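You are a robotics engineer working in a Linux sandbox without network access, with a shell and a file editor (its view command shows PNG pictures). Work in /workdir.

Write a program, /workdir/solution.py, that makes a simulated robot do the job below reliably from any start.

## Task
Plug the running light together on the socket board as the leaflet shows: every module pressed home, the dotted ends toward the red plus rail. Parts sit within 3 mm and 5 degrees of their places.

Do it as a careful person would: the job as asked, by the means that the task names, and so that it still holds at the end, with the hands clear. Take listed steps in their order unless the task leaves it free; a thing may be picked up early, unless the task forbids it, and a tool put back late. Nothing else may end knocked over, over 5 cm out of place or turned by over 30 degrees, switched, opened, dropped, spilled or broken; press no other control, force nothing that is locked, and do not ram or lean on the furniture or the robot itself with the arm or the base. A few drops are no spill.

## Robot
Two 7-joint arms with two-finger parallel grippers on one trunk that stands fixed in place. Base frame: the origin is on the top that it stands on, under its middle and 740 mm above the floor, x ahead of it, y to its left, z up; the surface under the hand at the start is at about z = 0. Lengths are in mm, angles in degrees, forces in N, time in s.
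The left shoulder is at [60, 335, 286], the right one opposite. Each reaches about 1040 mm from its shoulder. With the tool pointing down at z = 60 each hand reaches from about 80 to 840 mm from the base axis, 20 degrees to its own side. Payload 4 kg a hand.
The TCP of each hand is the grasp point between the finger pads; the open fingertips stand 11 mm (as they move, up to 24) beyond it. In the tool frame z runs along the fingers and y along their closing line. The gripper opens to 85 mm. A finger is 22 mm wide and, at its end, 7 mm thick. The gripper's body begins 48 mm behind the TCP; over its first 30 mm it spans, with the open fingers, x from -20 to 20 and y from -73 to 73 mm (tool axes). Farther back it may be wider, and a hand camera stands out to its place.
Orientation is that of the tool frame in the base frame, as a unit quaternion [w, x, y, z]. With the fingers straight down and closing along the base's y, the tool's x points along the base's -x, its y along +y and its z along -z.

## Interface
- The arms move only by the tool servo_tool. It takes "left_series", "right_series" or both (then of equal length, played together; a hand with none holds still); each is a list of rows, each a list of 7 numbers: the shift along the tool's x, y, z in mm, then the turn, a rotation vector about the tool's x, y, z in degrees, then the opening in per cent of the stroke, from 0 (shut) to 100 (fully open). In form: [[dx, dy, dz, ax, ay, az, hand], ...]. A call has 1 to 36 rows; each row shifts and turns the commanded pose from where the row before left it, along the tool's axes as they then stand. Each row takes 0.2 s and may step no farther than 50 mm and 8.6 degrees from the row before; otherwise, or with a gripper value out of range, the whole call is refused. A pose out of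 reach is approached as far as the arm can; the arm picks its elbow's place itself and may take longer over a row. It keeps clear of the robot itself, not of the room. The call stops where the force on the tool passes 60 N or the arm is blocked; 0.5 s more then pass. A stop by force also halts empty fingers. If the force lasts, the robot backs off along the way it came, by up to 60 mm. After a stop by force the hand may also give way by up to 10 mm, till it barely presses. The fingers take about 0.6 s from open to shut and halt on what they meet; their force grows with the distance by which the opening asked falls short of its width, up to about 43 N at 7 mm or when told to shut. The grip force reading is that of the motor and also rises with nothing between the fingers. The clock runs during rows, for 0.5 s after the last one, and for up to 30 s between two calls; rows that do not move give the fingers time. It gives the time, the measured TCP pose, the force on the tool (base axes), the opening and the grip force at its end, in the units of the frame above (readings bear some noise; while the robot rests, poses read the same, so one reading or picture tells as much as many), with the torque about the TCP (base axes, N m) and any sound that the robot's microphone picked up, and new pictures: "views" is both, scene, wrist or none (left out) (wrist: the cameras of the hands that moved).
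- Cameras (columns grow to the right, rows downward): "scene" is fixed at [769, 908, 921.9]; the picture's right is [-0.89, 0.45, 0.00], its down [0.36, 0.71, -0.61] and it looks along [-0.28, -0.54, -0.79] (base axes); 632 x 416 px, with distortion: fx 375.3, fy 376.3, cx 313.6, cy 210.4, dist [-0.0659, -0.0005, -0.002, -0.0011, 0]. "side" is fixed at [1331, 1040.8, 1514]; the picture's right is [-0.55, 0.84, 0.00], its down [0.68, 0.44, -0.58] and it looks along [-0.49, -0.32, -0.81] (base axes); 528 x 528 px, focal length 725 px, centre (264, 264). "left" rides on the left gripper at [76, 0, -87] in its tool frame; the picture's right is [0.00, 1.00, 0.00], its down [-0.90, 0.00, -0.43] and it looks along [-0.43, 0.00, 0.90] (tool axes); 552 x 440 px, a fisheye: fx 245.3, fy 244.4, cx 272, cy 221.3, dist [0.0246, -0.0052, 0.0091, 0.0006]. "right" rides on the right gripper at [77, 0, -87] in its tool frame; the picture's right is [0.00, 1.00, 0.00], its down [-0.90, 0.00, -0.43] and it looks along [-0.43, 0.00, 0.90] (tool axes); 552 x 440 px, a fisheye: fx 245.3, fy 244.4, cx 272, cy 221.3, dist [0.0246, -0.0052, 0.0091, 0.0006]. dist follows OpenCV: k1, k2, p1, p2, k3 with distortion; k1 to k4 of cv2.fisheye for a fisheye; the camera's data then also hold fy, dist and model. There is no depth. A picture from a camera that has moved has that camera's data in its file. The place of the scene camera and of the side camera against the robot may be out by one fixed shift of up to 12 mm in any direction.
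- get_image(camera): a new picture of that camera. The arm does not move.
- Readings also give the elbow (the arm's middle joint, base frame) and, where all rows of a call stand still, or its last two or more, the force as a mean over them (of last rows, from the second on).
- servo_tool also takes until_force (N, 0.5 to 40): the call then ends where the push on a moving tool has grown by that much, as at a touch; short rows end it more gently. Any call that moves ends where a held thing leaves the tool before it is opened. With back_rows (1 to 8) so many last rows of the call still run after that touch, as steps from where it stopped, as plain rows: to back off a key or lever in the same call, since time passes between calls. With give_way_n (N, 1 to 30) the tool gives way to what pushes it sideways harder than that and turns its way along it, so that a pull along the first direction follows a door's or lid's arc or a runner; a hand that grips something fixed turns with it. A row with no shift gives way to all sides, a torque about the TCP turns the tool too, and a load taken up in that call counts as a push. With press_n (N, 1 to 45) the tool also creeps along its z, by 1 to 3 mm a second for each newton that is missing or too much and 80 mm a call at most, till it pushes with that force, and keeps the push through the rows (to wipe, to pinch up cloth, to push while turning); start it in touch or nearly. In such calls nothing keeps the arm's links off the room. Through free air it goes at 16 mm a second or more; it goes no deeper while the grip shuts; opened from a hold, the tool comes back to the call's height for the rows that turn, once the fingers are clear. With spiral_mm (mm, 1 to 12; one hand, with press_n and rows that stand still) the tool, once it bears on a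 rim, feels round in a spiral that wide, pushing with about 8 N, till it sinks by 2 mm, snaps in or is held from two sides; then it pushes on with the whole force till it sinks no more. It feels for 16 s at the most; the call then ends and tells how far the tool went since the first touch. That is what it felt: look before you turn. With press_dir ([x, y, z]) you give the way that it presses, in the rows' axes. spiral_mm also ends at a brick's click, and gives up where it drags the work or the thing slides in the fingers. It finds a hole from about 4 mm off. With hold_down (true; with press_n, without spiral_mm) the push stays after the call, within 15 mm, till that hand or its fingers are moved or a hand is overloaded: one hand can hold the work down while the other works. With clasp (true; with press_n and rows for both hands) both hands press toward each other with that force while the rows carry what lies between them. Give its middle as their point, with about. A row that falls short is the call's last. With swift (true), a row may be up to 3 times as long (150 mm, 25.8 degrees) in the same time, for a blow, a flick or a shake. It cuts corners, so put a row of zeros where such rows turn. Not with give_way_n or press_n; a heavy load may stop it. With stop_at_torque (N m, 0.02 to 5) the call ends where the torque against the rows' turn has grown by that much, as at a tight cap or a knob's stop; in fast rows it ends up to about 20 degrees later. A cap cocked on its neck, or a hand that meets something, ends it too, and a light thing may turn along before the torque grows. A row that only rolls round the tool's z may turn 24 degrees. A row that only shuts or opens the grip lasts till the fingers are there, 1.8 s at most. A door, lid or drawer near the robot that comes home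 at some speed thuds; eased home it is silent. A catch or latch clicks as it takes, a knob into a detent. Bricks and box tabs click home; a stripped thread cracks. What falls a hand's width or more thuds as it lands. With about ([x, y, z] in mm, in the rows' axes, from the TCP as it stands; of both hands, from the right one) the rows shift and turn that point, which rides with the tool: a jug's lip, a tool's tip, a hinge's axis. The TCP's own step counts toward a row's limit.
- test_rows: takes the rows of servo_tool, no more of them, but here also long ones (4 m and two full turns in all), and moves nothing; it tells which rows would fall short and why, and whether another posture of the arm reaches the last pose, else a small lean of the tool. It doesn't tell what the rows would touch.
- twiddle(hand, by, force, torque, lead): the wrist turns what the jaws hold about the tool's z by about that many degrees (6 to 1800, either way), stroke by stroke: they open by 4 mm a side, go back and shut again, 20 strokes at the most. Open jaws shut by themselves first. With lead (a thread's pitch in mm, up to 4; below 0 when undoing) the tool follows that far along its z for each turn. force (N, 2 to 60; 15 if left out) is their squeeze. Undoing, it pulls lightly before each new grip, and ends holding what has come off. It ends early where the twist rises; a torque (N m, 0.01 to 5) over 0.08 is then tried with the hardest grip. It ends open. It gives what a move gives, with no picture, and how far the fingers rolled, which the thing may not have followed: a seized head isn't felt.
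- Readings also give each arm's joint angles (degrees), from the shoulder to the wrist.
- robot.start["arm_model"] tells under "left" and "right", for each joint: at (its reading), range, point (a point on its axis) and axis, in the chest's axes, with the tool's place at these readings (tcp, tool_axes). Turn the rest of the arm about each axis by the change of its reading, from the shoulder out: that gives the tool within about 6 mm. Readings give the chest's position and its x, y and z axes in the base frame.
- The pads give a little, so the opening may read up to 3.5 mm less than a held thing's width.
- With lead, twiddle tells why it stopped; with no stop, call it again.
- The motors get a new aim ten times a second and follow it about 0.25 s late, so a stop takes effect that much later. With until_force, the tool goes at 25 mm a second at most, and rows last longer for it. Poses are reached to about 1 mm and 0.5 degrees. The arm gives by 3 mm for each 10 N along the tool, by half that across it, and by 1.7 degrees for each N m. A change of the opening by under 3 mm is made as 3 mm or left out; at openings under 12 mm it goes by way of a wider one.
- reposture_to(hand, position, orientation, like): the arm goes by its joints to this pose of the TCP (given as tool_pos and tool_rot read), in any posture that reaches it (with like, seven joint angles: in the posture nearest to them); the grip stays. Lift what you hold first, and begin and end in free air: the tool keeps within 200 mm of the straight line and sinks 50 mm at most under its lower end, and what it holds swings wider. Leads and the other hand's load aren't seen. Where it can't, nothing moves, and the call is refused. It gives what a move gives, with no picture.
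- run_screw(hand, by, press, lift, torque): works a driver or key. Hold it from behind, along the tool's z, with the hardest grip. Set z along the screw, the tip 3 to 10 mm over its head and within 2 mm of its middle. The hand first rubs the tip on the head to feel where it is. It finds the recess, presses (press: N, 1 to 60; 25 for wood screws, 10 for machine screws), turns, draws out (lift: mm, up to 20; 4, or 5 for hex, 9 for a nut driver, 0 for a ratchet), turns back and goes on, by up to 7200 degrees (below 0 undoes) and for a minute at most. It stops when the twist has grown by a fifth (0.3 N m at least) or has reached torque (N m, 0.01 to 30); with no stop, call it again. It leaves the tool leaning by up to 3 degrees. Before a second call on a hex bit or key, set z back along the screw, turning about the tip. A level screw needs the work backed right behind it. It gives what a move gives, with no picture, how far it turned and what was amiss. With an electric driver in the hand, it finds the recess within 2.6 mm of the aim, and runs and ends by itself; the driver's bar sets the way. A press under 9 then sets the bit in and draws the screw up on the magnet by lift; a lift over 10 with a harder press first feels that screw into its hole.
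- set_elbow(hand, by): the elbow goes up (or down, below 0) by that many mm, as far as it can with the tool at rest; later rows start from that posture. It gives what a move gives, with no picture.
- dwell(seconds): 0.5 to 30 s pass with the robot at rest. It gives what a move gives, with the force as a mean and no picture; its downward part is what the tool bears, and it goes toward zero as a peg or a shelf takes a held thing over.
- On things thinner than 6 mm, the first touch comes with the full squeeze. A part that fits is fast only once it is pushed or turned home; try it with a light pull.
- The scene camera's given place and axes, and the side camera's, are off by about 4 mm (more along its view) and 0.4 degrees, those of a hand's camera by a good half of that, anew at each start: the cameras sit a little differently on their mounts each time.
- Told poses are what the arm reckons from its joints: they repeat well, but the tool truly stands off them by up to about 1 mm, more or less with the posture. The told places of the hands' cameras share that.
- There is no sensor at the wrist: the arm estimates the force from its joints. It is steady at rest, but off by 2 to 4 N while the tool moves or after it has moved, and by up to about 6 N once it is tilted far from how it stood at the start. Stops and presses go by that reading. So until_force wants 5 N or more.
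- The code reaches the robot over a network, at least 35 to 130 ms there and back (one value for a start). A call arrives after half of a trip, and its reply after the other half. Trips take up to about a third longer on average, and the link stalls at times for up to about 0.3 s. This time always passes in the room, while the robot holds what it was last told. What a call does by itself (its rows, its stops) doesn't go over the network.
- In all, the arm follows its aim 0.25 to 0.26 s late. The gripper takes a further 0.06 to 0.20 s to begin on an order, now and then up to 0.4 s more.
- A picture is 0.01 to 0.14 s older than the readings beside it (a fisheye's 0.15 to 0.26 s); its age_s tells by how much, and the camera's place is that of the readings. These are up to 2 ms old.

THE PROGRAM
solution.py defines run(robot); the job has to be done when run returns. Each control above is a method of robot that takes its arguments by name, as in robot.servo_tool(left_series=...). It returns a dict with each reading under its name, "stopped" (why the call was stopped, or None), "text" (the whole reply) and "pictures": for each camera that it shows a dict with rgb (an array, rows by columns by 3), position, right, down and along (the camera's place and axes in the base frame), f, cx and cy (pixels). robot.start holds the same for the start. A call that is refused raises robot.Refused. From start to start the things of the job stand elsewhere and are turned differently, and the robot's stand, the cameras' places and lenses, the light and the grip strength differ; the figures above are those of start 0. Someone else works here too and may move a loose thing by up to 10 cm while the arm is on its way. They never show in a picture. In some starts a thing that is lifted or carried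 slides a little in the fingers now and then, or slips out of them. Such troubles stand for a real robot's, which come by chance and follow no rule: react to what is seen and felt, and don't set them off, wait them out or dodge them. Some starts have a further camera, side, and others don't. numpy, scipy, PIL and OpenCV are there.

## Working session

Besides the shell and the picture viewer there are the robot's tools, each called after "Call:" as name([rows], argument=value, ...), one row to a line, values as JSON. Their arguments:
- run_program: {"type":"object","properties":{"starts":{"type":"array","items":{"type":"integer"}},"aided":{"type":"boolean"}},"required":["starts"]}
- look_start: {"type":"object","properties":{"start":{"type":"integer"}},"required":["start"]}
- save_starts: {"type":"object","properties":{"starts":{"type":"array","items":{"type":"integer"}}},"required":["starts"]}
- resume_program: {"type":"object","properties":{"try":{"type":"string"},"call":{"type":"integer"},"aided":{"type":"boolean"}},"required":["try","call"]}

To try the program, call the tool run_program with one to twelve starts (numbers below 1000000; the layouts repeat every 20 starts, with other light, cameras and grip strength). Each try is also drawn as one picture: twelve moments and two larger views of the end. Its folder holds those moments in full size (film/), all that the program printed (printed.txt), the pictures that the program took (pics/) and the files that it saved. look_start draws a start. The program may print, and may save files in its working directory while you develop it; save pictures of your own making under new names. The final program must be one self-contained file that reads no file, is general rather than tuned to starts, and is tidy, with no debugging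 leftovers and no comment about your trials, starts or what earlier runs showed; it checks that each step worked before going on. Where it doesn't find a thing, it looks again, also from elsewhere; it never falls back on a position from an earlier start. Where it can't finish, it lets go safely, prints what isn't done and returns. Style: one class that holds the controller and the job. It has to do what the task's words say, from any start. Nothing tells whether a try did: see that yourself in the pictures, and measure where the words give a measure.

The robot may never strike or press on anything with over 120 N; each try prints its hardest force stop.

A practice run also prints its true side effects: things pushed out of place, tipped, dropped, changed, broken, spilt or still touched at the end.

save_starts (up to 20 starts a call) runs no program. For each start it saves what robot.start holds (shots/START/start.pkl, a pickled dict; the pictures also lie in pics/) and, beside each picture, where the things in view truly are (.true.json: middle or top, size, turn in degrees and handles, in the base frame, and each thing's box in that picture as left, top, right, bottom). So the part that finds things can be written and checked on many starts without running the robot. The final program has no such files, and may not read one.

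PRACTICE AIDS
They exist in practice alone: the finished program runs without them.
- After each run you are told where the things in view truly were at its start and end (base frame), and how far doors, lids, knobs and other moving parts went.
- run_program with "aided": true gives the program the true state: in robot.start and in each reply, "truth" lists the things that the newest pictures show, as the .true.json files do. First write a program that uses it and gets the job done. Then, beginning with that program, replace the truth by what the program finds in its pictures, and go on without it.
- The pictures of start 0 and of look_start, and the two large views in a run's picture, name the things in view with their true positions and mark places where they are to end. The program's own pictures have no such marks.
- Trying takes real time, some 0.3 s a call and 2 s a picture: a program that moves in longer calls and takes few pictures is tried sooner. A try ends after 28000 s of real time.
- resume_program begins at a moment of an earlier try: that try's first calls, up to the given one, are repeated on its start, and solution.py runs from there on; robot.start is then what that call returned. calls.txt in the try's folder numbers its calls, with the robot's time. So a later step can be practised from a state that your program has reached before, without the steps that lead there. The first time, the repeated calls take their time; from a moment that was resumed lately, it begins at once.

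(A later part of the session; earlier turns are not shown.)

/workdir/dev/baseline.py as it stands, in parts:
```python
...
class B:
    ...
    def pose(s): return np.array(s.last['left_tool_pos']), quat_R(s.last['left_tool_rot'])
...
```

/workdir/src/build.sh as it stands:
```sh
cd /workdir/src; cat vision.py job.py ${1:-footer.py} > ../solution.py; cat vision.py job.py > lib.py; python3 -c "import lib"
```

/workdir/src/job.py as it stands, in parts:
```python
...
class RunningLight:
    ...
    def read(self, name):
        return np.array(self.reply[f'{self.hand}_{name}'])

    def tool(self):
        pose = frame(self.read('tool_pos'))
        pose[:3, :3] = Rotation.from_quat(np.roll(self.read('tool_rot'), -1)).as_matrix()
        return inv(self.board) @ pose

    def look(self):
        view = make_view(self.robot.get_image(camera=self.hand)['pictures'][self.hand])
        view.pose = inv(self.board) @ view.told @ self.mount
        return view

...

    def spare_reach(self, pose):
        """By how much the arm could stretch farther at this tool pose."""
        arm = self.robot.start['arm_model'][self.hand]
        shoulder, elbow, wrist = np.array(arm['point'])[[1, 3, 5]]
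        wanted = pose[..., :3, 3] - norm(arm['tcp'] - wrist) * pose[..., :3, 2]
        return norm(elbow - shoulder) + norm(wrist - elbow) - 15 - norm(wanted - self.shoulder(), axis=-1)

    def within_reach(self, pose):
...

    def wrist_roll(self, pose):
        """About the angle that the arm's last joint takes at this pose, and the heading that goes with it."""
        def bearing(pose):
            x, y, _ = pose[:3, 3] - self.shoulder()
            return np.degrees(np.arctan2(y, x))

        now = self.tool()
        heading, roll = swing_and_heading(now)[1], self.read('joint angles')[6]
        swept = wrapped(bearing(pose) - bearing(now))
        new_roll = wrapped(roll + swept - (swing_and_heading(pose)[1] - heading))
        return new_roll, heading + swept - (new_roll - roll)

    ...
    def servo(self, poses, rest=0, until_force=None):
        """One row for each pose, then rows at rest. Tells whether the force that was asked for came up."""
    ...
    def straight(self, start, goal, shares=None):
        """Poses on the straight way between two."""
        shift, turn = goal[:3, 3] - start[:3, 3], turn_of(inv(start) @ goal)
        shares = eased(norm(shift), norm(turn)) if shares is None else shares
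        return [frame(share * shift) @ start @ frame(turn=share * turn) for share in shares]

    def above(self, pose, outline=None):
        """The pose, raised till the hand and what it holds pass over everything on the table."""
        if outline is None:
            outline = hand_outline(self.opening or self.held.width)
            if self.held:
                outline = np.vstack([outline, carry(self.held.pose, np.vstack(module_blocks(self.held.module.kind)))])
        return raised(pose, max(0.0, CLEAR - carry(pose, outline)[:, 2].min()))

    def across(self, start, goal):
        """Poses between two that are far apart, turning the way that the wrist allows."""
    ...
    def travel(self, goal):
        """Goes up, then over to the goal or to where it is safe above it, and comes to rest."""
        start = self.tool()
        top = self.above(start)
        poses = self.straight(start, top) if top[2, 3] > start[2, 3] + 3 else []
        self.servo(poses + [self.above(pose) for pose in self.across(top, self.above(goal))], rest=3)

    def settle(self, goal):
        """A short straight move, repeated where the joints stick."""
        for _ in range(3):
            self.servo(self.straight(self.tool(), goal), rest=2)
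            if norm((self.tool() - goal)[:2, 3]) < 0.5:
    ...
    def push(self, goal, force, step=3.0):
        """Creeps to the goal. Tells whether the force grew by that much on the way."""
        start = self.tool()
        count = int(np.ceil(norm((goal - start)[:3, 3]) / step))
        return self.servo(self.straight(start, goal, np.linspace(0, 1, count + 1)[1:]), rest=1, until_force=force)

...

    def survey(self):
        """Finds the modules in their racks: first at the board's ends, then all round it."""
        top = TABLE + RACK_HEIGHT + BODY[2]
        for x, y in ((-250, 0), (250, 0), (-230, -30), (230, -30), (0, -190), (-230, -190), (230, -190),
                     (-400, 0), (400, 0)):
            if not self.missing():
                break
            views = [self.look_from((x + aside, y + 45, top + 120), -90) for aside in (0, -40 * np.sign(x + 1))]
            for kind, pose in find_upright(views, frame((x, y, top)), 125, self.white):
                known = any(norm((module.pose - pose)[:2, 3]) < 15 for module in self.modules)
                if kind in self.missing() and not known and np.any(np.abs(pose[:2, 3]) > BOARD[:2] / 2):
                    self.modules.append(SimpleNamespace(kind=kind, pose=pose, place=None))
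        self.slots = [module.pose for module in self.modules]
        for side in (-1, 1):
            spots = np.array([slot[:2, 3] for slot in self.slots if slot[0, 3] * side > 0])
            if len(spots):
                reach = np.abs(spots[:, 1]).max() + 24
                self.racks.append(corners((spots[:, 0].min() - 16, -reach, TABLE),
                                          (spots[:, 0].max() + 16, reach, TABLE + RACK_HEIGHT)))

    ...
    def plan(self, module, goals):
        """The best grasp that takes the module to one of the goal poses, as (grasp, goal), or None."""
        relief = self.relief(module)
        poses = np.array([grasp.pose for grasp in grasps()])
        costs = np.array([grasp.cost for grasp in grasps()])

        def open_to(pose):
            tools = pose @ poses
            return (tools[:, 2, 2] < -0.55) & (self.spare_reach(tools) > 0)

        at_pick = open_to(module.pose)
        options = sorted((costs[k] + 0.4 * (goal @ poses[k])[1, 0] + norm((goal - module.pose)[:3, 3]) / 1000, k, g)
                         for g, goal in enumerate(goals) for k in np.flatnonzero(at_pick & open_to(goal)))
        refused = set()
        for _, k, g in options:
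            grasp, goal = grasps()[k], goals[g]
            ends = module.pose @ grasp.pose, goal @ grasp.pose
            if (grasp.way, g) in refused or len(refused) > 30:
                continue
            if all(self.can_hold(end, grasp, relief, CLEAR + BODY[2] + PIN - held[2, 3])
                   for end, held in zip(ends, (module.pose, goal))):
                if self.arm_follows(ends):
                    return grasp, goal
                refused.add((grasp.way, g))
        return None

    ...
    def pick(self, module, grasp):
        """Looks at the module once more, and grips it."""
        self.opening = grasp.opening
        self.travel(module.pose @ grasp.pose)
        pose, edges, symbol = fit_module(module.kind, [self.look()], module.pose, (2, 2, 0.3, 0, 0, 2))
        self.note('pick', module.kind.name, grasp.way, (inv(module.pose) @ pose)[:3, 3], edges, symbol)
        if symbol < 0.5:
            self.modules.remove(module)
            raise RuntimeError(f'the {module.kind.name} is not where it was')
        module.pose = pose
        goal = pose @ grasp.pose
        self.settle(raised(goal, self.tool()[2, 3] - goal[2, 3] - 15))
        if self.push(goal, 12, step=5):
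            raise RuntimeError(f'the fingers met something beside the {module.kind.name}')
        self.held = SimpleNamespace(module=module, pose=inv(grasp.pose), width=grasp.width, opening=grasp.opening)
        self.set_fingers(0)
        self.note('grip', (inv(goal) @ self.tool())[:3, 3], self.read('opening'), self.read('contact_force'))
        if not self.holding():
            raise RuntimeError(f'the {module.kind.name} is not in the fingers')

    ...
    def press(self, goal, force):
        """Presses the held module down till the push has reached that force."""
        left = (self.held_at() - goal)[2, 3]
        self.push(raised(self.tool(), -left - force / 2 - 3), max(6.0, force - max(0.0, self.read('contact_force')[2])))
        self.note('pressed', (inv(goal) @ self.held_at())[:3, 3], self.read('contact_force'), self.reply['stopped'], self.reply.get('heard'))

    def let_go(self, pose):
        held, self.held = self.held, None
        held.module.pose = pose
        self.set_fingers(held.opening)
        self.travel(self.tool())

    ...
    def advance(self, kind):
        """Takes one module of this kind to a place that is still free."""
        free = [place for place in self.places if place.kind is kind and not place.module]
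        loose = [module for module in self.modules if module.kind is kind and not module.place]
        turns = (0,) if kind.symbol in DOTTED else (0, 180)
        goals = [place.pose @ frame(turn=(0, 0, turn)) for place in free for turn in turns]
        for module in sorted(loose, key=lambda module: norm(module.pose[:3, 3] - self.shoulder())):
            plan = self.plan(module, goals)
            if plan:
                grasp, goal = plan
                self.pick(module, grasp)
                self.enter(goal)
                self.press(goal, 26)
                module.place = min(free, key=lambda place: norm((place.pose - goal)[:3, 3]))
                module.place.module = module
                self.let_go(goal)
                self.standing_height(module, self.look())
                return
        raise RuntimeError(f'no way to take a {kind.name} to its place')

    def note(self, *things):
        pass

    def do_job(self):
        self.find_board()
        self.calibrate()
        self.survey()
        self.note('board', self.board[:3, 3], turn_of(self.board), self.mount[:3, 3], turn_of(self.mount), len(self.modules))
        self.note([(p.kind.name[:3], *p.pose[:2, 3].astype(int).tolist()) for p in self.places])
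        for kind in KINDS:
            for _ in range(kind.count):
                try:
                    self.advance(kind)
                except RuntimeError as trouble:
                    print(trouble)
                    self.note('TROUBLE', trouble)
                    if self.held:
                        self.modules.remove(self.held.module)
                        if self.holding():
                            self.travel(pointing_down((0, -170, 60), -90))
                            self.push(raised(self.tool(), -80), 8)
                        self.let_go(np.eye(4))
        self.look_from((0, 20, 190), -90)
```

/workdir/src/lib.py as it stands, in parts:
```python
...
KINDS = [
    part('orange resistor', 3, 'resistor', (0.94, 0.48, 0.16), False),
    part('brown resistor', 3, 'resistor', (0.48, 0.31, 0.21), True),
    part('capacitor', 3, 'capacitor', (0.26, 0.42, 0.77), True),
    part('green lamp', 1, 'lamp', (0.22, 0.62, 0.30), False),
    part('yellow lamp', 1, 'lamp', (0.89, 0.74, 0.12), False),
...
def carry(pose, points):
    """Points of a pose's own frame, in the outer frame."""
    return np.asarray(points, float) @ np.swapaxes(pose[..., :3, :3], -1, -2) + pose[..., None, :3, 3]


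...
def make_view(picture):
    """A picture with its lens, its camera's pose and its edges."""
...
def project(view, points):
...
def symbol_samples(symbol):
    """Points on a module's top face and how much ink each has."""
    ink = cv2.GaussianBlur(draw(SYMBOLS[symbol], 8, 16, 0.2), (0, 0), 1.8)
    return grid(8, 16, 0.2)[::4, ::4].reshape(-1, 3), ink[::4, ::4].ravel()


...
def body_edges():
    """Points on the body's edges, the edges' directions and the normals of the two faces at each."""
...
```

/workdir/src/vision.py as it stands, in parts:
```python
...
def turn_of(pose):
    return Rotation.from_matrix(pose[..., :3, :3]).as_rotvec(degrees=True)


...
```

View /workdir/runs/007_start1/film.png

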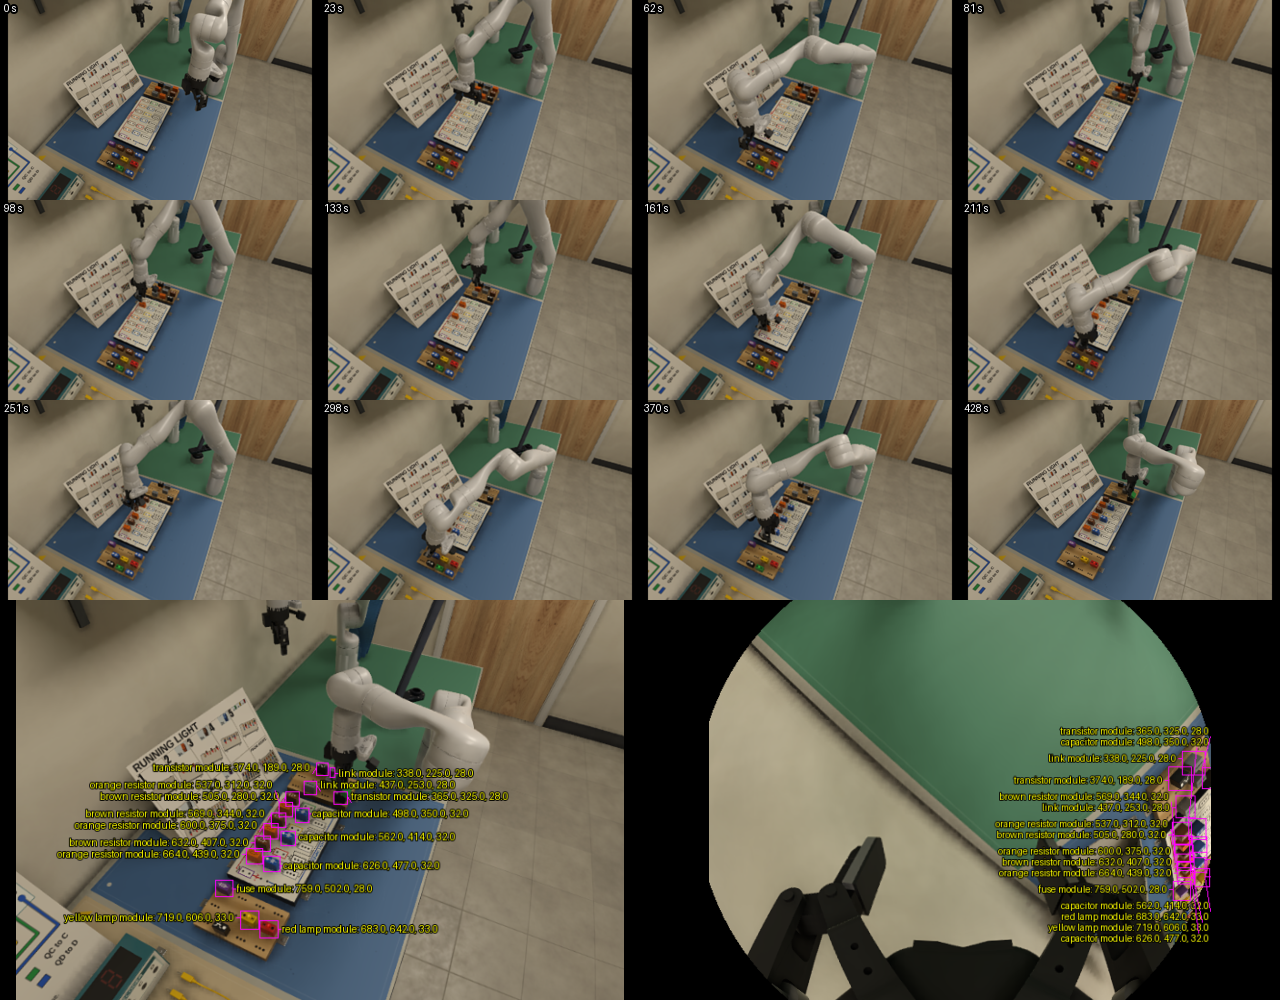

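```bash
cd /workdir/dev; cat > lg.py <<'E'
import sys,pickle,glob; sys.path.insert(0,'/workdir/src')
from lib import *
np.set_printoptions(suppress=True,precision=2,linewidth=200)
KN={k.name:k for k in KINDS}
def save(n,im): cv2.imwrite(f'/workdir/v/{n}.png',np.clip(im,0,255).astype(np.uint8)[...,::-1])
def load(run): return pickle.load(open(glob.glob(f'/workdir/runs/{run}/log.pkl')[0],'rb'))
def view(d):
    v=make_view(dict(rgb=d['rgb'],position=d['told'][:3,3],right=d['told'][:3,0],down=d['told'][:3,1],along=d['told'][:3,2],f=d['focal'][0],fy=d['focal'][1],cx=d['centre'][0],cy=d['centre'][1],dist=d['dist'][:4],model='fisheye'))
    v.pose=d['pose'];return v
def sheet(ims,n=3):
    ims=list(ims);ims+=[ims[0]*0]*(-len(ims)%n)
    return np.vstack([np.hstack(ims[i:i+n]) for i in range(0,len(ims),n)])
def overlay(v,pose,kind,z=4,w=45,h=50):
    pts=project(v,carry(pose,body_edges()[0])); c=pts.mean(0).astype(int)
    x0,y0=c[0]-w,c[1]-h
    im=cv2.getRectSubPix(np.clip(v.rgb,0,255).astype(np.uint8),(2*w,2*h),(x0+w-.5,y0+h-.5))
    im=cv2.resize(im,None,fx=z,fy=z,interpolation=cv2.INTER_CUBIC)
    for p in pts: cv2.circle(im,tuple(np.round((p-[x0,y0]+.5)*z-.5).astype(int)),1,(0,255,0),-1)
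    top,ink=symbol_samples(kind.symbol)
    for p in project(v,carry(pose,top[ink>.55])): cv2.circle(im,tuple(np.round((p-[x0,y0]+.5)*z-.5).astype(int)),0,(255,0,255),-1)
    return im
if __name__=='__main__':
    L=load(sys.argv[1]);save('a',sheet([L['views'][int(i)]['rgb'] for i in sys.argv[2:]],min(3,len(sys.argv)-2)))
E
python3 lg.py 007_start1 48 49 50; python3 -c "
from lg import *
L=load('007_start1')
for i,v in enumerate(L['views']):
    if i%3==0 or i>47: print(i,v['joints'],v['tool'][:3,3])"
```

```text
0 [  -5.2   27.7   10.7   68.6   -4.8   84.1 -119.7] [558.7 429.5 315.1]
3 [ -17.7   23.3   -4.5  112.8  -26.1   36.4 -101.2] [ 79.7   9.3 130.6]
6 [ -16.5   64.     6.    24.9   -5.4   81.3 -115.4] [-249.74   46.32  144.78]
9 [  16.5   21.     3.2  108.    -1.1   51.1 -147.7] [209.75  44.82 145.18]
12 [  17.    14.4    1.5  137.8   -0.7   27.9 -149.4] [291.07 -74.32  79.18]
15 [   3.5   34.9    3.8   98.2   -4.8   46.2 -131.9] [88.3  53.15 80.28]
18 [  -3.2   44.1    4.2   85.6   -5.4   49.5 -124.6] [-0.66 52.96 50.88]
21 [  -8.4   49.4    3.9   63.1   -3.2   67.2 -122.3] [-89.83  53.82 103.28]
24 [-29.6  24.  -47.7 132.7  32.   35.    3. ] [246.89 -75.61  80.38]
27 [-36.   63.1 -81.5 102.5  65.2  75.8 163.7] [134.12  52.55  80.08]
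30 [-29.4  58.3 -46.9  73.5  43.2  66.5  24.5] [-45.71  54.48  50.58]
33 [  -8.6   37.6  -11.4   89.     8.7   54.2 -140.1] [ 45.51  53.56 101.48]
36 [  -9.5   39.   -11.4   91.     7.9   50.1 -139.4] [44.25 52.7  79.88]
39 [ -21.1   50.2  -11.7   73.6    9.8   56.8 -126.5] [-90.81  -0.49  50.98]
42 [ -32.1   35.6  -21.4   98.1   -1.3   40.9 -118.8] [ -0.42  -3.82 100.68]
45 [-46.2  78.  -61.5  22.3  35.3  83.5  73.3] [-292.19  -81.89   81.38]
48 [   3.    43.9   -7.7   85.5   20.    72.  -154. ] [89.48  3.73 82.68]
49 [-31.6  74.4 -57.2  26.5  59.8  82.2 144.2] [-289.38  -25.73   80.68]
50 [ -31.8   71.3  -39.4   25.7   33.8   85.  -118.9] [-254.49  -30.99   84.58]
51 [-36.7  73.1 -54.6  29.9  50.2  89.8  58.2] [-239.97  -74.33   75.08]
52 [-25.7  34.6 -64.1 129.4  46.7  44.4 -25.5] [292.09 -26.65  78.38]
53 [-31.5  37.1 -64.3 125.3  47.7  47.9 -18.3] [246.47 -24.85  80.68]
54 [-34.2  69.8 -93.4 113.2  70.   85.  146.1] [201.79  27.1   80.68]
55 [-49.1  69.1 -99.  127.3  68.1  84.2 146.6] [200.93 -76.    80.38]
```

View /workdir/v/a.png

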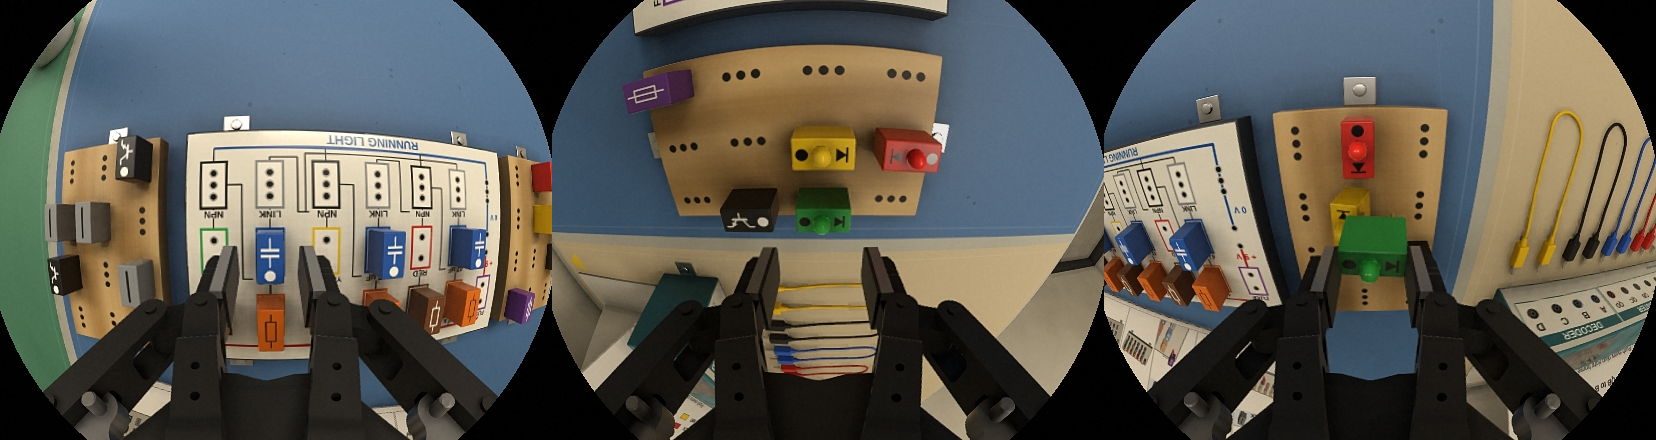

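```bash
cd /workdir/src; python3 - <<'E'
s=open('job.py').read()
s=s.replace("""        self.servo(poses + [self.above(pose) for pose in self.across(top, self.above(goal))], rest=3)
""","""        self.servo(poses + [self.above(pose) for pose in self.across(top, self.above(goal))], rest=3)
        if self.elbow_droop() > 12:
            self.reply = self.robot.set_elbow(hand=self.hand, by=self.elbow_droop())
            self.note('elbow', self.read('joint angles'), self.elbow_droop(), self.reply['stopped'], self.reply['text'][:100])
            self.servo(self.straight(self.tool(), self.above(goal)), rest=2)
""")
s=s.replace("""    def wrist_roll(self, pose):""","""    def elbow_droop(self):
        \"\"\"How far the elbow is under the highest point that it could have with the tool where it is.\"\"\"
        line = self.wrist(self.tool()) - self.shoulder()
        line /= norm(line)
        elbow = carry(inv(self.board), [self.read('elbow')])[0] - self.shoulder()
        out = elbow - (elbow @ line) * line
        return float(norm(out) * np.sqrt(1 - line[2] ** 2) - out[2])

    def wrist_roll(self, pose):""")
s=s.replace("""    def spare_reach(self, pose):
        \"\"\"By how much the arm could stretch farther at this tool pose.\"\"\"
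        arm = self.robot.start['arm_model'][self.hand]
        shoulder, elbow, wrist = np.array(arm['point'])[[1, 3, 5]]
        wanted = pose[..., :3, 3] - norm(arm['tcp'] - wrist) * pose[..., :3, 2]
        return norm(elbow - shoulder) + norm(wrist - elbow) - 15 - norm(wanted - self.shoulder(), axis=-1)
""","""    def wrist(self, pose):
        arm = self.robot.start['arm_model'][self.hand]
        return pose[..., :3, 3] - norm(np.subtract(arm['tcp'], arm['point'][5])) * pose[..., :3, 2]

    def spare_reach(self, pose):
        \"\"\"By how much the arm could stretch farther at this tool pose.\"\"\"
        shoulder, elbow, wrist = np.array(self.robot.start['arm_model'][self.hand]['point'])[[1, 3, 5]]
        return norm(elbow - shoulder) + norm(wrist - elbow) - 15 - norm(self.wrist(pose) - self.shoulder(), axis=-1)
""")
s=s.replace("costs[k] + 0.4 * (goal @ poses[k])[1, 0] + norm","costs[k] + 0.5 * (goal @ poses[k])[1, 0] + 0.2 * (module.pose @ poses[k])[1, 0] + norm")
s=s.replace("self.modules.remove(module)","self.forget(module)").replace("self.modules.remove(self.held.module)","self.forget(self.held.module)")
s=s.replace("""    def survey(self):""","""    def forget(self, module):
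        self.modules = [other for other in self.modules if other is not module]

    def survey(self):""")
s=s.replace("""        if self.push(goal, 12, step=5):
""","""        if self.push(goal, 12, step=5):
            self.note('met', (inv(goal) @ self.tool())[:3, 3], self.read('contact_force'), self.read('opening'), self.reply['stopped'])
            self.look()
""")
s=s.replace("""                        self.let_go(np.eye(4))
""","""                        self.let_go(np.eye(4))
                    self.travel(self.tool())
""")
s=s.replace("""                module.place = min(free""","""                self.look(); self.note('seated', module.kind.name, *goal[:3, 3], turn_of(goal)[2])
                module.place = min(free""")
s=s.replace("self.read('contact_force'), self.reply['stopped'], self.reply.get('heard'))","bool(self.reply['stopped']), self.reply.get('heard'))")
open('job.py','w').write(s)
E
sh build.sh
```

```text
(no output)
```

Call:
run_program(starts=[1,4])

```text
start 1: the program ran to its end; ended at 691 s after 434 calls; force stops 1, the hardest at 60 N; side effects: none; picture: runs/008_start1/film.png
truly, at the start (base frame, mm): fuse module middle [759.0, 502.0, 28.0], turned -135.0 degrees; orange resistor module middle [406.0, 221.0, 28.0], turned -135.0 degrees; brown resistor module middle [687.0, 575.0, 28.0], turned -135.0 degrees; capacitor module middle [755.0, 570.0, 28.0], turned -135.0 degrees; red lamp module middle [683.0, 642.0, 33.0], turned 45.0 degrees; link module middle [338.0, 225.0, 28.0], turned -135.0 degrees; transistor module middle [374.0, 189.0, 28.0], turned -135.0 degrees; orange resistor module middle [401.0, 289.0, 28.0], turned -135.0 degrees; brown resistor module middle [333.0, 293.0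, 28.0], turned -135.0 degrees; capacitor module middle [715.0, 674.0, 28.0], turned 45.0 degrees; yellow lamp module middle [719.0, 606.0, 33.0], turned -135.0 degrees; link module middle [437.0, 253.0, 28.0], turned -135.0 degrees; transistor module middle [365.0, 325.0, 28.0], turned -135.0 degrees; orange resistor module middle [302.0, 261.0, 28.0], turned -135.0 degrees; brown resistor module middle [723.0, 538.0, 28.0], turned -135.0 degrees; capacitor module middle [651.0, 611.0, 28.0], turned -135.0 degrees
truly, at the end (base frame, mm): fuse module middle [696.0, 471.0, 32.0], turned -135.0 degrees; orange resistor module middle [664.0, 439.0, 32.0], turned -135.0 degrees; brown resistor module middle [632.0, 407.0, 32.0], turned -135.0 degrees; capacitor module middle [441.0, 535.0, 18.0], turned -135.0 degrees; red lamp module middle [683.0, 642.0, 33.0], turned 45.0 degrees; link module middle [460.0, 388.0, 32.0], turned -135.0 degrees; transistor module middle [492.0, 420.0, 32.0], turned -135.0 degrees; orange resistor module middle [600.0, 375.0, 32.0], turned -135.0 degrees; brown resistor module middle [505.0, 280.0, 32.0], turned -135.0 degrees; capacitor module middle [626.0, 477.0, 32.0], turned -135.0 degrees; yellow lamp module middle [530.0, 382.0, 37.0], turned -135.0 degrees; link module middle [342.0, 558.0, 23.0], turned -82.0 degrees; transistor module middle [429.0, 356.0, 32.0], turned -135.0 degrees; orange resistor module middle [537.0, 312.0, 32.0], turned -135.0 degrees; brown resistor module middle [568.0, 344.0, 32.0], turned -135.0 degrees; capacitor module middle [601.0, 506.0, 34.0], turned 19.0 degrees
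stopped in row 16 (left hand): the held thing left the tool; the commanded pose is now the measured one
the capacitor's pins did not find their holes
the red lamp is not where it was
stopped in row 3 (left hand): the force on the tool passed its limit at 60 N (the readings are from after the stop); the commanded pose is now the measured one

start 4: the program ran to its end; ended at 621 s after 371 calls; force stops 0; side effects: none; picture: runs/008_start4/film.png
truly, at the start (base frame, mm): fuse module middle [759.0, 502.0, 28.0], turned -135.0 degrees; orange resistor module middle [406.0, 221.0, 28.0], turned -135.0 degrees; brown resistor module middle [687.0, 575.0, 28.0], turned -135.0 degrees; capacitor module middle [755.0, 570.0, 28.0], turned -135.0 degrees; red lamp module middle [683.0, 642.0, 33.0], turned 45.0 degrees; link module middle [338.0, 225.0, 28.0], turned -135.0 degrees; transistor module middle [374.0, 189.0, 28.0], turned -135.0 degrees; orange resistor module middle [401.0, 289.0, 28.0], turned -135.0 degrees; brown resistor module middle [333.0, 293.0, 28.0], turned -135.0 degrees; capacitor module middle [715.0, 674.0, 28.0], turned 45.0 degrees; yellow lamp module middle [719.0, 606.0, 33.0], turned -135.0 degrees; link module middle [437.0, 253.0, 28.0], turned -135.0 degrees; transistor module middle [365.0, 325.0, 28.0], turned -135.0 degrees; orange resistor module middle [302.0, 261.0, 28.0], turned -135.0 degrees; brown resistor module middle [723.0, 538.0, 28.0], turned -135.0 degrees; capacitor module middle [651.0, 611.0, 28.0], turned -135.0 degrees
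truly, at the end (base frame, mm): fuse module middle [696.0, 471.0, 32.0], turned -135.0 degrees; orange resistor module middle [664.0, 439.0, 32.0], turned -135.0 degrees; brown resistor module middle [632.0, 407.0, 32.0], turned -135.0 degrees; capacitor module middle [562.0, 414.0, 32.0], turned -135.0 degrees; red lamp module middle [683.0, 642.0, 33.0], turned 45.0 degrees; link module middle [460.0, 388.0, 32.0], turned -135.0 degrees; transistor module middle [492.0, 420.0, 32.0], turned -135.0 degrees; orange resistor module middle [600.0, 375.0, 32.0], turned -135.0 degrees; brown resistor module middle [505.0, 280.0, 32.0], turned -135.0 degrees; capacitor module middle [499.0, 350.0, 32.0], turned -135.0 degrees; yellow lamp module middle [530.0, 382.0, 37.0], turned -135.0 degrees; link module middle [588.0, 516.0, 32.0], turned -135.0 degrees; transistor module middle [429.0, 356.0, 32.0], turned -135.0 degrees; orange resistor module middle [537.0, 312.0, 32.0], turned -135.0 degrees; brown resistor module middle [569.0, 344.0, 32.0], turned -135.0 degrees; capacitor module middle [626.0, 477.0, 32.0], turned -135.0 degrees
the red lamp is not where it was
```

```bash
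cd /workdir/runs/008_start1; sed -n '/pick capacitor/,$p' notes.txt | grep -v -e seated -e standing | cut -c1-170 | head -130
```

```text
231 v43 pick capacitor (270, 0) [0.27 1.14 0.06] 0.75 0.94
239 v43 grip [-0.49 -0.03  0.7 ] 18.7 [-2.  -0.5  1.1]
243 v43 TROUBLE stopped in row 16 (left hand): the held thing left the tool; the commanded pose is now the measured one
250 v44 pick capacitor (270, -15) [-0.23  0.24  0.1 ] 0.64 0.93
255 v44 grip [-0.29  0.08 -0.05] 18.7 [-1.2  1.3 -0.5]
259 v45 held [ 0.56  0.24 -0.58] [-1.12 -0.01 -0.06] 0.61 0.89 -0.00
264 v46 held [-0.17  1.8  17.52] [ 0.23 -0.01  0.43] 0.41 0.26 -0.03
269 v47 held [ 0.22  0.45 -2.8 ] [-0.23 -0.1   0.14] 0.28 0.31 0.11
273 v48 held [ -0.34 -12.98   3.33] [20.46  0.09 -0.02] 0.50 0.32 0.19
273 v48 aim [ -0.09 -13.35  23.42]
275 v48 entered [-0.81 -0.04 18.7 ] [-1.7  0.3 -0.1] stopped in row 7 (left hand): the force on the tool changed by as much as was asked; the commanded pose now lies on t
279 v49 held [ 0.41 -0.71  4.64] [-0.29  0.03 -0.16] 0.48 0.29 0.04
280 v50 held [-0.66 -0.31  2.2 ] [-0.99  0.04 -0.11] 0.47 0.29 0.05
285 v51 held [ 0.17  0.19 -0.21] [-0.75 -0.03 -0.02] 0.52 0.27 0.07
285 v51 aim [-0.84 -0.18 24.24]
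287 v51 entered [-0.86  2.36 15.9 ] [-2.7  0.1  2.8] stopped in row 7 (left hand): the force on the tool changed by as much as was asked; the commanded pose now lies on t
292 v52 held [-0.15  1.68 -1.39] [ 0.48 -0.02 -0.1 ] 0.49 0.18 -0.02
293 v53 held [ 0.29 -0.48  2.22] [-0.91 -0.07  0.12] 0.51 0.22 0.02
295 v54 held [-0.28 -0.29  0.64] [-0.67 -0.04  0.1 ] 0.50 0.27 0.01
295 v54 aim [-0.36  0.1  21.58]
297 v54 entered [-0.61  1.07 17.37] [-2.2  0.5  0.5] stopped in row 6 (left hand): the force on the tool changed by as much as was asked; the commanded pose now lies on t
302 v55 held [-0.4  -1.96  3.82] [-0.15 -0.03  0.  ] 0.42 0.30 -0.00
304 v56 held [-0.07 -0.57  2.01] [-1.27  0.05 -0.04] 0.38 0.34 0.03
308 v57 held [ 0.15  1.49 -2.96] [-0.01 -0.07  0.11] 0.41 0.33 0.00
308 v57 aim [-0.15  1.78 20.24]
310 v57 entered [ 0.68  0.38 19.93] [-1.8  1.1  0. ] stopped in row 5 (left hand): the force on the tool changed by as much as was asked; the commanded pose now lies on t
315 v58 held [ 0.17  1.37 -1.67] [-0.02 -0.02  0.04] 0.51 0.18 0.00
318 v59 held [ 0.16  0.37 -0.66] [-0.39  0.05 -0.09] 0.53 0.19 -0.01
318 v59 aim [ 0.38  0.33 20.69]
320 v59 entered [ 1.5  -0.16 17.79] [-1.4  0.9  1.3] stopped in row 6 (left hand): the force on the tool changed by as much as was asked; the commanded pose now lies on t
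322 v60 held [ 0.38 -0.11  0.3 ] [-0.23  0.08 -0.14] 0.50 0.28 -0.00
322 v60 aim [ 0.42  0.   20.69]
324 v60 entered [-3.44  0.75 17.99] [-1.7  1.1 -0.7] stopped in row 6 (left hand): the force on the tool changed by as much as was asked; the commanded pose now lies on t
325 v60 TROUBLE the capacitor's pins did not find their holes
352 v60 elbow [-43.4  72.8 -29.8  25.    4.1  79.9  79.7] 11.59 None time: 352.3
left_tool_pos: [710.3, 675.7, 109.8]
left_tool_rot: [0.08, 0.901, -0.376, 0.199]
left_co
354 v61 pick capacitor (270, 25) [-0.03  0.69  0.02] 0.60 0.94
362 v61 grip [-0.01 -0.07  0.19] 19.2 [-2.7  1.2  0.7]
373 v62 held [0.87 1.44 0.13] [-0.48  0.01  0.  ] 0.62 0.95 0.00
376 v63 held [ 0.06  0.1  -0.45] [-1.11 -0.09  0.03] 0.57 0.95 0.00
377 v64 held [-0.27  0.13 -0.03] [ 0.87 -0.05 -0.02] 0.54 0.95 0.01
379 v65 held [ 0.17 -0.21  0.05] [ 0.21 -0.05  0.02] 0.52 0.95 0.05
379 v65 aim [-0.08  0.05 21.06]
381 v65 entered [0.04 0.61 9.77] [-2.8 -0.2  6.3] None
383 v65 pressed [-0.24  1.03 -0.61] True snap
391 v68 pick green lamp (270, -30) [ 0.02 -0.44 -0.13] 0.70 0.85
397 v68 grip [-0.45 -0.23  0.09] 19.2 [-1.5  0.8 -1.1]
403 v69 held [ 0.42  1.25 -4.63] [ 0.26 -0.14 -0.17] 0.41 0.33 -0.07
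405 v70 held [-0.26 -0.72  0.49] [ 0.78 -0.12 -0.03] 0.46 0.42 -0.05
405 v70 aim [-0.28 -0.94 21.52]
407 v70 entered [0.09 0.19 9.01] [-3.1  0.9  2.4] None
409 v70 pressed [-0.45  1.84 -0.76] True snap
418 v73 pick yellow lamp (270, -5) [0.16 0.41 0.1 ] 0.67 0.93
423 v73 grip [-0.51  1.04 -0.26] 18.7 [-0.7  1.7 -0.4]
428 v74 held [ 0.68  0.55 -0.39] [-0.18 -0.03  0.03] 0.64 0.86 -0.00
431 v75 held [-0.03  0.41  0.35] [ 0.03 -0.02 -0.01] 0.59 0.87 -0.00
431 v75 aim [-0.13  0.26 21.53]
433 v75 entered [-0.18  1.18  9.44] [-1.  -0.7  4.8] None
436 v75 pressed [-0.33  1.32 -0.87] True snap
449 v78 pick red lamp (270, 0) [-0.81  6.94  0.03] 0.45 0.39
449 v78 TROUBLE the red lamp is not where it was
461 v79 pick link (270, 0) [ 0.01  0.36 -0.06] 0.71 0.94
469 v79 grip [ 0.28  0.01 -0.19] 19.2 [-0.7  0.9  0.1]
473 v80 held [ 0.97  0.36 -0.02] [-0.92  0.18 -0.13] 0.61 0.92 0.00
476 v81 held [-0.14  0.46 -0.42] [-0.46  0.03 -0.08] 0.56 0.91 0.00
476 v81 aim [ 0.11  0.67 20.48]
478 v81 entered [0.31 0.35 8.69] [-1.8 -1.3  4.4] None
480 v81 pressed [ 0.3   0.77 -0.92] True snap
486 v84 pick link (90, 0) [-0.49 -0.15  0.01] 0.64 0.94
492 v84 grip [-0.26 -0.14 -0.36] 19.2 [0.  1.4 0.9]
496 v85 held [-0.59 -0.65  0.04] [ 0.87 -0.21 -0.07] 0.63 0.88 0.00
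500 v86 held [-0.18  0.05 -0.3 ] [ 0.45 -0.16 -0.08] 0.52 0.88 -0.00
500 v86 aim [-0.66  0.   20.46]
502 v86 entered [-0.66  0.14  9.47] [-2.7 -0.4  5.2] None
504 v86 pressed [-0.3  -0.35 -0.64] True snap
511 v89 pick link (90, 0) [-0.18 -0.2  -0.02] 0.61 0.95
518 v89 grip [-0.19  0.35  0.1 ] 19.2 [-0.4  1.3  1.4]
523 v90 held [-0.61 -0.15  0.07] [ 0.41 -0.14 -0.12] 0.53 0.91 0.00
528 v91 held [-0.21  4.81  5.46] [-12.41   0.14  -0.11] 0.54 0.94 0.13
533 v92 held [-0.19 14.98  3.27] [-10.8    0.2   -0.03] 0.64 0.94 0.39
537 v93 held [ 0.27  1.39 -0.27] [0.25 0.13 0.13] 0.67 0.71 -0.00
537 v93 aim [ 2.79  5.85 24.07]
539 v93 entered [ 3.18  6.11 24.12] [-1.1 -0.7  2.8] stopped in row 7 (left hand): the force on the tool changed by as much as was asked; the commanded pose now lies on t
545 v94 held [ 0.32 -7.32 10.25] [ 0.51  0.19 -0.05] 0.63 0.96 0.02
548 v94 TROUBLE stopped in row 3 (left hand): the force on the tool passed its limit at 60 N (the readings are from after the stop); the commanded pose is now the measure
564 v95 pick transistor (270, 0) [0.83 0.23 0.02] 0.76 0.94
570 v95 grip [ 0.28 -0.28 -0.14] 18.7 [-0.1  1.7  0.9]
573 v96 held [ 0.66  0.69 -0.22] [-0.67 -0.06 -0.02] 0.64 0.94 0.00
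577 v97 held [-0.01  0.02 -0.24] [-0.13 -0.08  0.02] 0.57 0.94 0.00
577 v97 aim [ 0.03  0.36 20.66]
579 v97 entered [0.37 0.29 8.35] [-1.9 -2.1  2.9] None
581 v97 pressed [0.57 0.93 0.15] True snap
588 v100 pick transistor (270, 0) [-0.09  0.62  0.01] 0.78 0.93
593 v100 grip [ 0.11 -0.82  0.35] 19.2 [-0.8  0.7  1. ]
598 v101 held [0.57 0.24 1.26] [-0.85  0.28 -0.15] 0.59 0.93 0.00
600 v102 held [ 0.27  0.26 -0.47] [-0.26  0.16 -0.07] 0.58 0.94 0.00
600 v102 aim [ 0.69  0.1  20.7 ]
602 v102 entered [ 0.49  0.32 10.02] [-2.6 -2.1  6. ] None
604 v102 pressed [ 0.13  0.67 -0.09] True snap
620 v104 elbow [-44.1  77.  -33.3  29.  -13.   70.   86.2] 15.95 None time: 620.5
left_tool_pos: [779.6, 606.8, 106.8]
left_tool_rot: [0.146, 0.854, -0.351, 0.355]
left_c
622 v105 pick transistor (270, 45) [0.21 0.81 0.17] 0.73 0.95
627 v105 grip [-0.04  0.13 -0.3 ] 18.7 [-2.2  1.  -1.5]
641 v105 elbow [   5.    62.1   11.5   53.8   22.    96.3 -135.3] 1.83 None time: 641.1
left_tool_pos: [561.2, 477.0, 128.4]
left_tool_rot: [-0.353, 0.356, 0.852, 0.147]
left_c
642 v106 held [0.34 1.15 1.47] [-0.27  0.01 -0.07] 0.54 0.86 0.00
646 v107 held [ 0.22 -0.82 -4.14] [-0.25  0.05 -0.11] 0.50 0.94 0.07
650 v108 held [ 0.39 -0.31 -1.4 ] [-0.65  0.01 -0.04] 0.51 0.93 0.04
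652 v109 held [-0.21  0.8   3.08] [-0.13 -0.04 -0.01] 0.57 0.91 0.00
652 v109 aim [-0.1   0.8  23.67]
654 v109 entered [0.14 0.51 9.78] [ 0.3 -0.8  4.9] None
657 v109 pressed [-0.2   1.39 -0.41] True snap
664 v112 pick fuse (270, -5) [-0.5   0.39  0.06] 0.71 0.93
671 v112 grip [ 0.72 -0.36 -0.1 ] 19.2 [-0.8  1.1  1.1]
675 v113 held [0.88 1.24 0.24] [-0.79  0.29 -0.05] 0.56 0.92 0.01
680 v114 held [ 0.07  0.15 -0.38] [-0.4   0.21 -0.09] 0.59 0.92 -0.00
680 v114 aim [-0.34 -0.14 20.66]
682 v114 entered [-0.26 -0.46  9.7 ] [-2.5  2.3  4.3] None
684 v114 pressed [-0.48 -0.12 -0.81] True snap
691 v117 cpu 35.54
```

```bash
cd /workdir/runs/008_start4; grep -v -e seated -e standing -e ' held' -e ' aim' notes.txt | cut -c1-150 | sed -n '/pick capacitor/,$p' | head -70
```

```text
233 v41 pick capacitor (270, 0) [-0.72  0.53  0.09] 0.75 0.95
242 v41 grip [ 0.25 -0.03  0.65] 18.7 [-0.4  0.1 -0.4]
250 v43 entered [-0.54  0.38  9.53] [-0.3 -0.5  5.4] None
252 v43 pressed [-0.54  0.94 -0.67] True snap
260 v46 pick capacitor (270, -15) [-0.11  0.47  0.22] 0.66 0.94
265 v46 grip [-0.34  0.2  -0.75] 19.0 [-1.   0.3 -0.1]
274 v48 entered [-0.2   0.66  9.97] [-0.7 -1.   5.6] None
276 v48 pressed [-0.5   0.66  0.08] True snap
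292 v50 elbow [-41.8  72.6 -22.3  23.9  -2.9  80.7  81. ] 6.59 None time: 292.1
left_tool_pos: [711.8, 674.9, 108.0]
left_tool_rot: [0.082, 0.902, -0.375, 0.196]
left_c
294 v51 pick capacitor (270, 25) [-0.24  0.26  0.02] 0.58 0.93
301 v51 grip [ 0.   -0.21  0.19] 19.0 [-0.5  0.2  0.2]
314 v51 elbow [  17.7   43.5   17.2   83.4    4.4   73.8 -140.3] 4.34 None time: 313.8
left_tool_pos: [501.8, 344.8, 128.6]
left_tool_rot: [-0.202, 0.372, 0.903, 0.079]
left_c
320 v53 entered [-0.45 -0.18  7.32] [-0.8  2.4  1.3] None
322 v53 pressed [-0.66  0.03  0.62] True snap
331 v56 pick green lamp (270, -30) [-0.09  1.4   0.29] 0.66 0.86
336 v56 grip [-0.02  0.51  0.35] 19.0 [-0.3 -0.1 -0.1]
353 v59 entered [-0.28  0.09  7.86] [-0.9 -0.1  2. ] None
355 v59 pressed [-0.41  0.51 -0.22] True snap
361 v60 elbow [-33.5  27.9 -18.7 130.7 -67.7  19.8 -53. ] 4.22 None time: 360.8
left_tool_pos: [463.3, 319.8, 107.0]
left_tool_rot: [0.246, 0.369, 0.891, -0.098]
left_c
367 v62 pick yellow lamp (270, -5) [-0.11  0.29  0.01] 0.65 0.93
374 v62 grip [0.11 0.21 0.23] 18.7 [-0.5 -1.2  0.3]
383 v64 entered [-0.43  0.81  8.65] [-1.  -3.1  2.5] None
386 v64 pressed [-0.43  0.25 -0.14] True snap
400 v67 pick red lamp (270, 0) [-0.25  7.16  0.09] 0.40 0.40
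400 v67 TROUBLE the red lamp is not where it was
412 v68 pick link (90, 0) [ 0.9  -0.46  0.01] 0.68 0.96
417 v68 grip [-0.28 -0.01  0.27] 19.0 [-0.4 -1.2  0.1]
426 v70 entered [ 0.29 -0.2   9.33] [-1.   1.   5.7] None
428 v70 pressed [ 0.57 -0.34 -0.07] True snap
435 v73 pick link (270, 0) [-0.48  0.15  0.01] 0.66 0.93
440 v73 grip [-0.99  0.42  0.14] 19.0 [-0.4  0.7  0.3]
449 v75 entered [-0.64 -0.11  7.68] [1.4 0.2 3.1] None
452 v75 pressed [-0.92  0.45  0.08] True snap
459 v78 pick link (90, 0) [ 0.36 -0.59 -0.07] 0.60 0.94
467 v78 grip [ 0.05 -0.02  0.25] 19.0 [-1.4  0.  -0.1]
474 v78 elbow [ -12.4   42.7   12.9   78.1  -10.2   60.  -108.2] 2.13 None time: 474.0
left_tool_pos: [586.4, 514.3, 128.0]
left_tool_rot: [0.002, 0.381, 0.925, 0.001]
left_co
482 v80 entered [ 0.28 -0.36  9.68] [-1.3 -1.4  4.9] None
485 v80 pressed [ 0.57 -0.5  -0.52] True snap
493 v83 pick transistor (270, 0) [-0.49  0.53  0.1 ] 0.76 0.92
498 v83 grip [-0.09 -0.1  -0.11] 19.0 [-1.3 -0.8 -0.1]
506 v85 entered [-0.57  0.47  9.4 ] [-0.7 -0.3  5.6] None
509 v85 pressed [-0.57  0.6  -0.6 ] True snap
516 v88 pick transistor (270, 0) [-0.52  0.04  0.11] 0.74 0.94
521 v88 grip [-0.37  0.18 -0.56] 19.0 [-0.5  0.1  1. ]
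530 v90 entered [-0.46  0.47  9.75] [-2.7 -1.8  5.7] None
533 v90 pressed [-0.75  0.33 -0.65] True snap
542 v93 pick transistor (0, 15) [-0.71  0.28  0.04] 0.72 0.94
551 v93 grip [-0.63 -0.36  1.36] 34.7 [-1.1  0.1 -0.2]
564 v93 elbow [-27.7  49.2 -13.8  68.3   3.4  76.9 151.1] 4.07 None time: 564.2
left_tool_pos: [558.0, 483.8, 126.1]
left_tool_rot: [-0.122, -0.38, 0.915, -0.051]
left_
570 v95 entered [-0.71 -0.23  9.33] [-0.5  1.4  3.9] None
572 v95 pressed [-1.14 -0.24 -1.74] True snap
592 v97 elbow [ -10.2   69.1   27.8   26.4  -30.2   85.2 -112.9] 6.74 None time: 592.2
left_tool_pos: [758.6, 501.1, 106.4]
left_tool_rot: [0.039, 0.379, 0.924, -0.015]
left_c
```

```bash
cd /workdir/dev; python3 lg.py 008_start1 45 46 48 78 90 91
```

```text
(no output)
```

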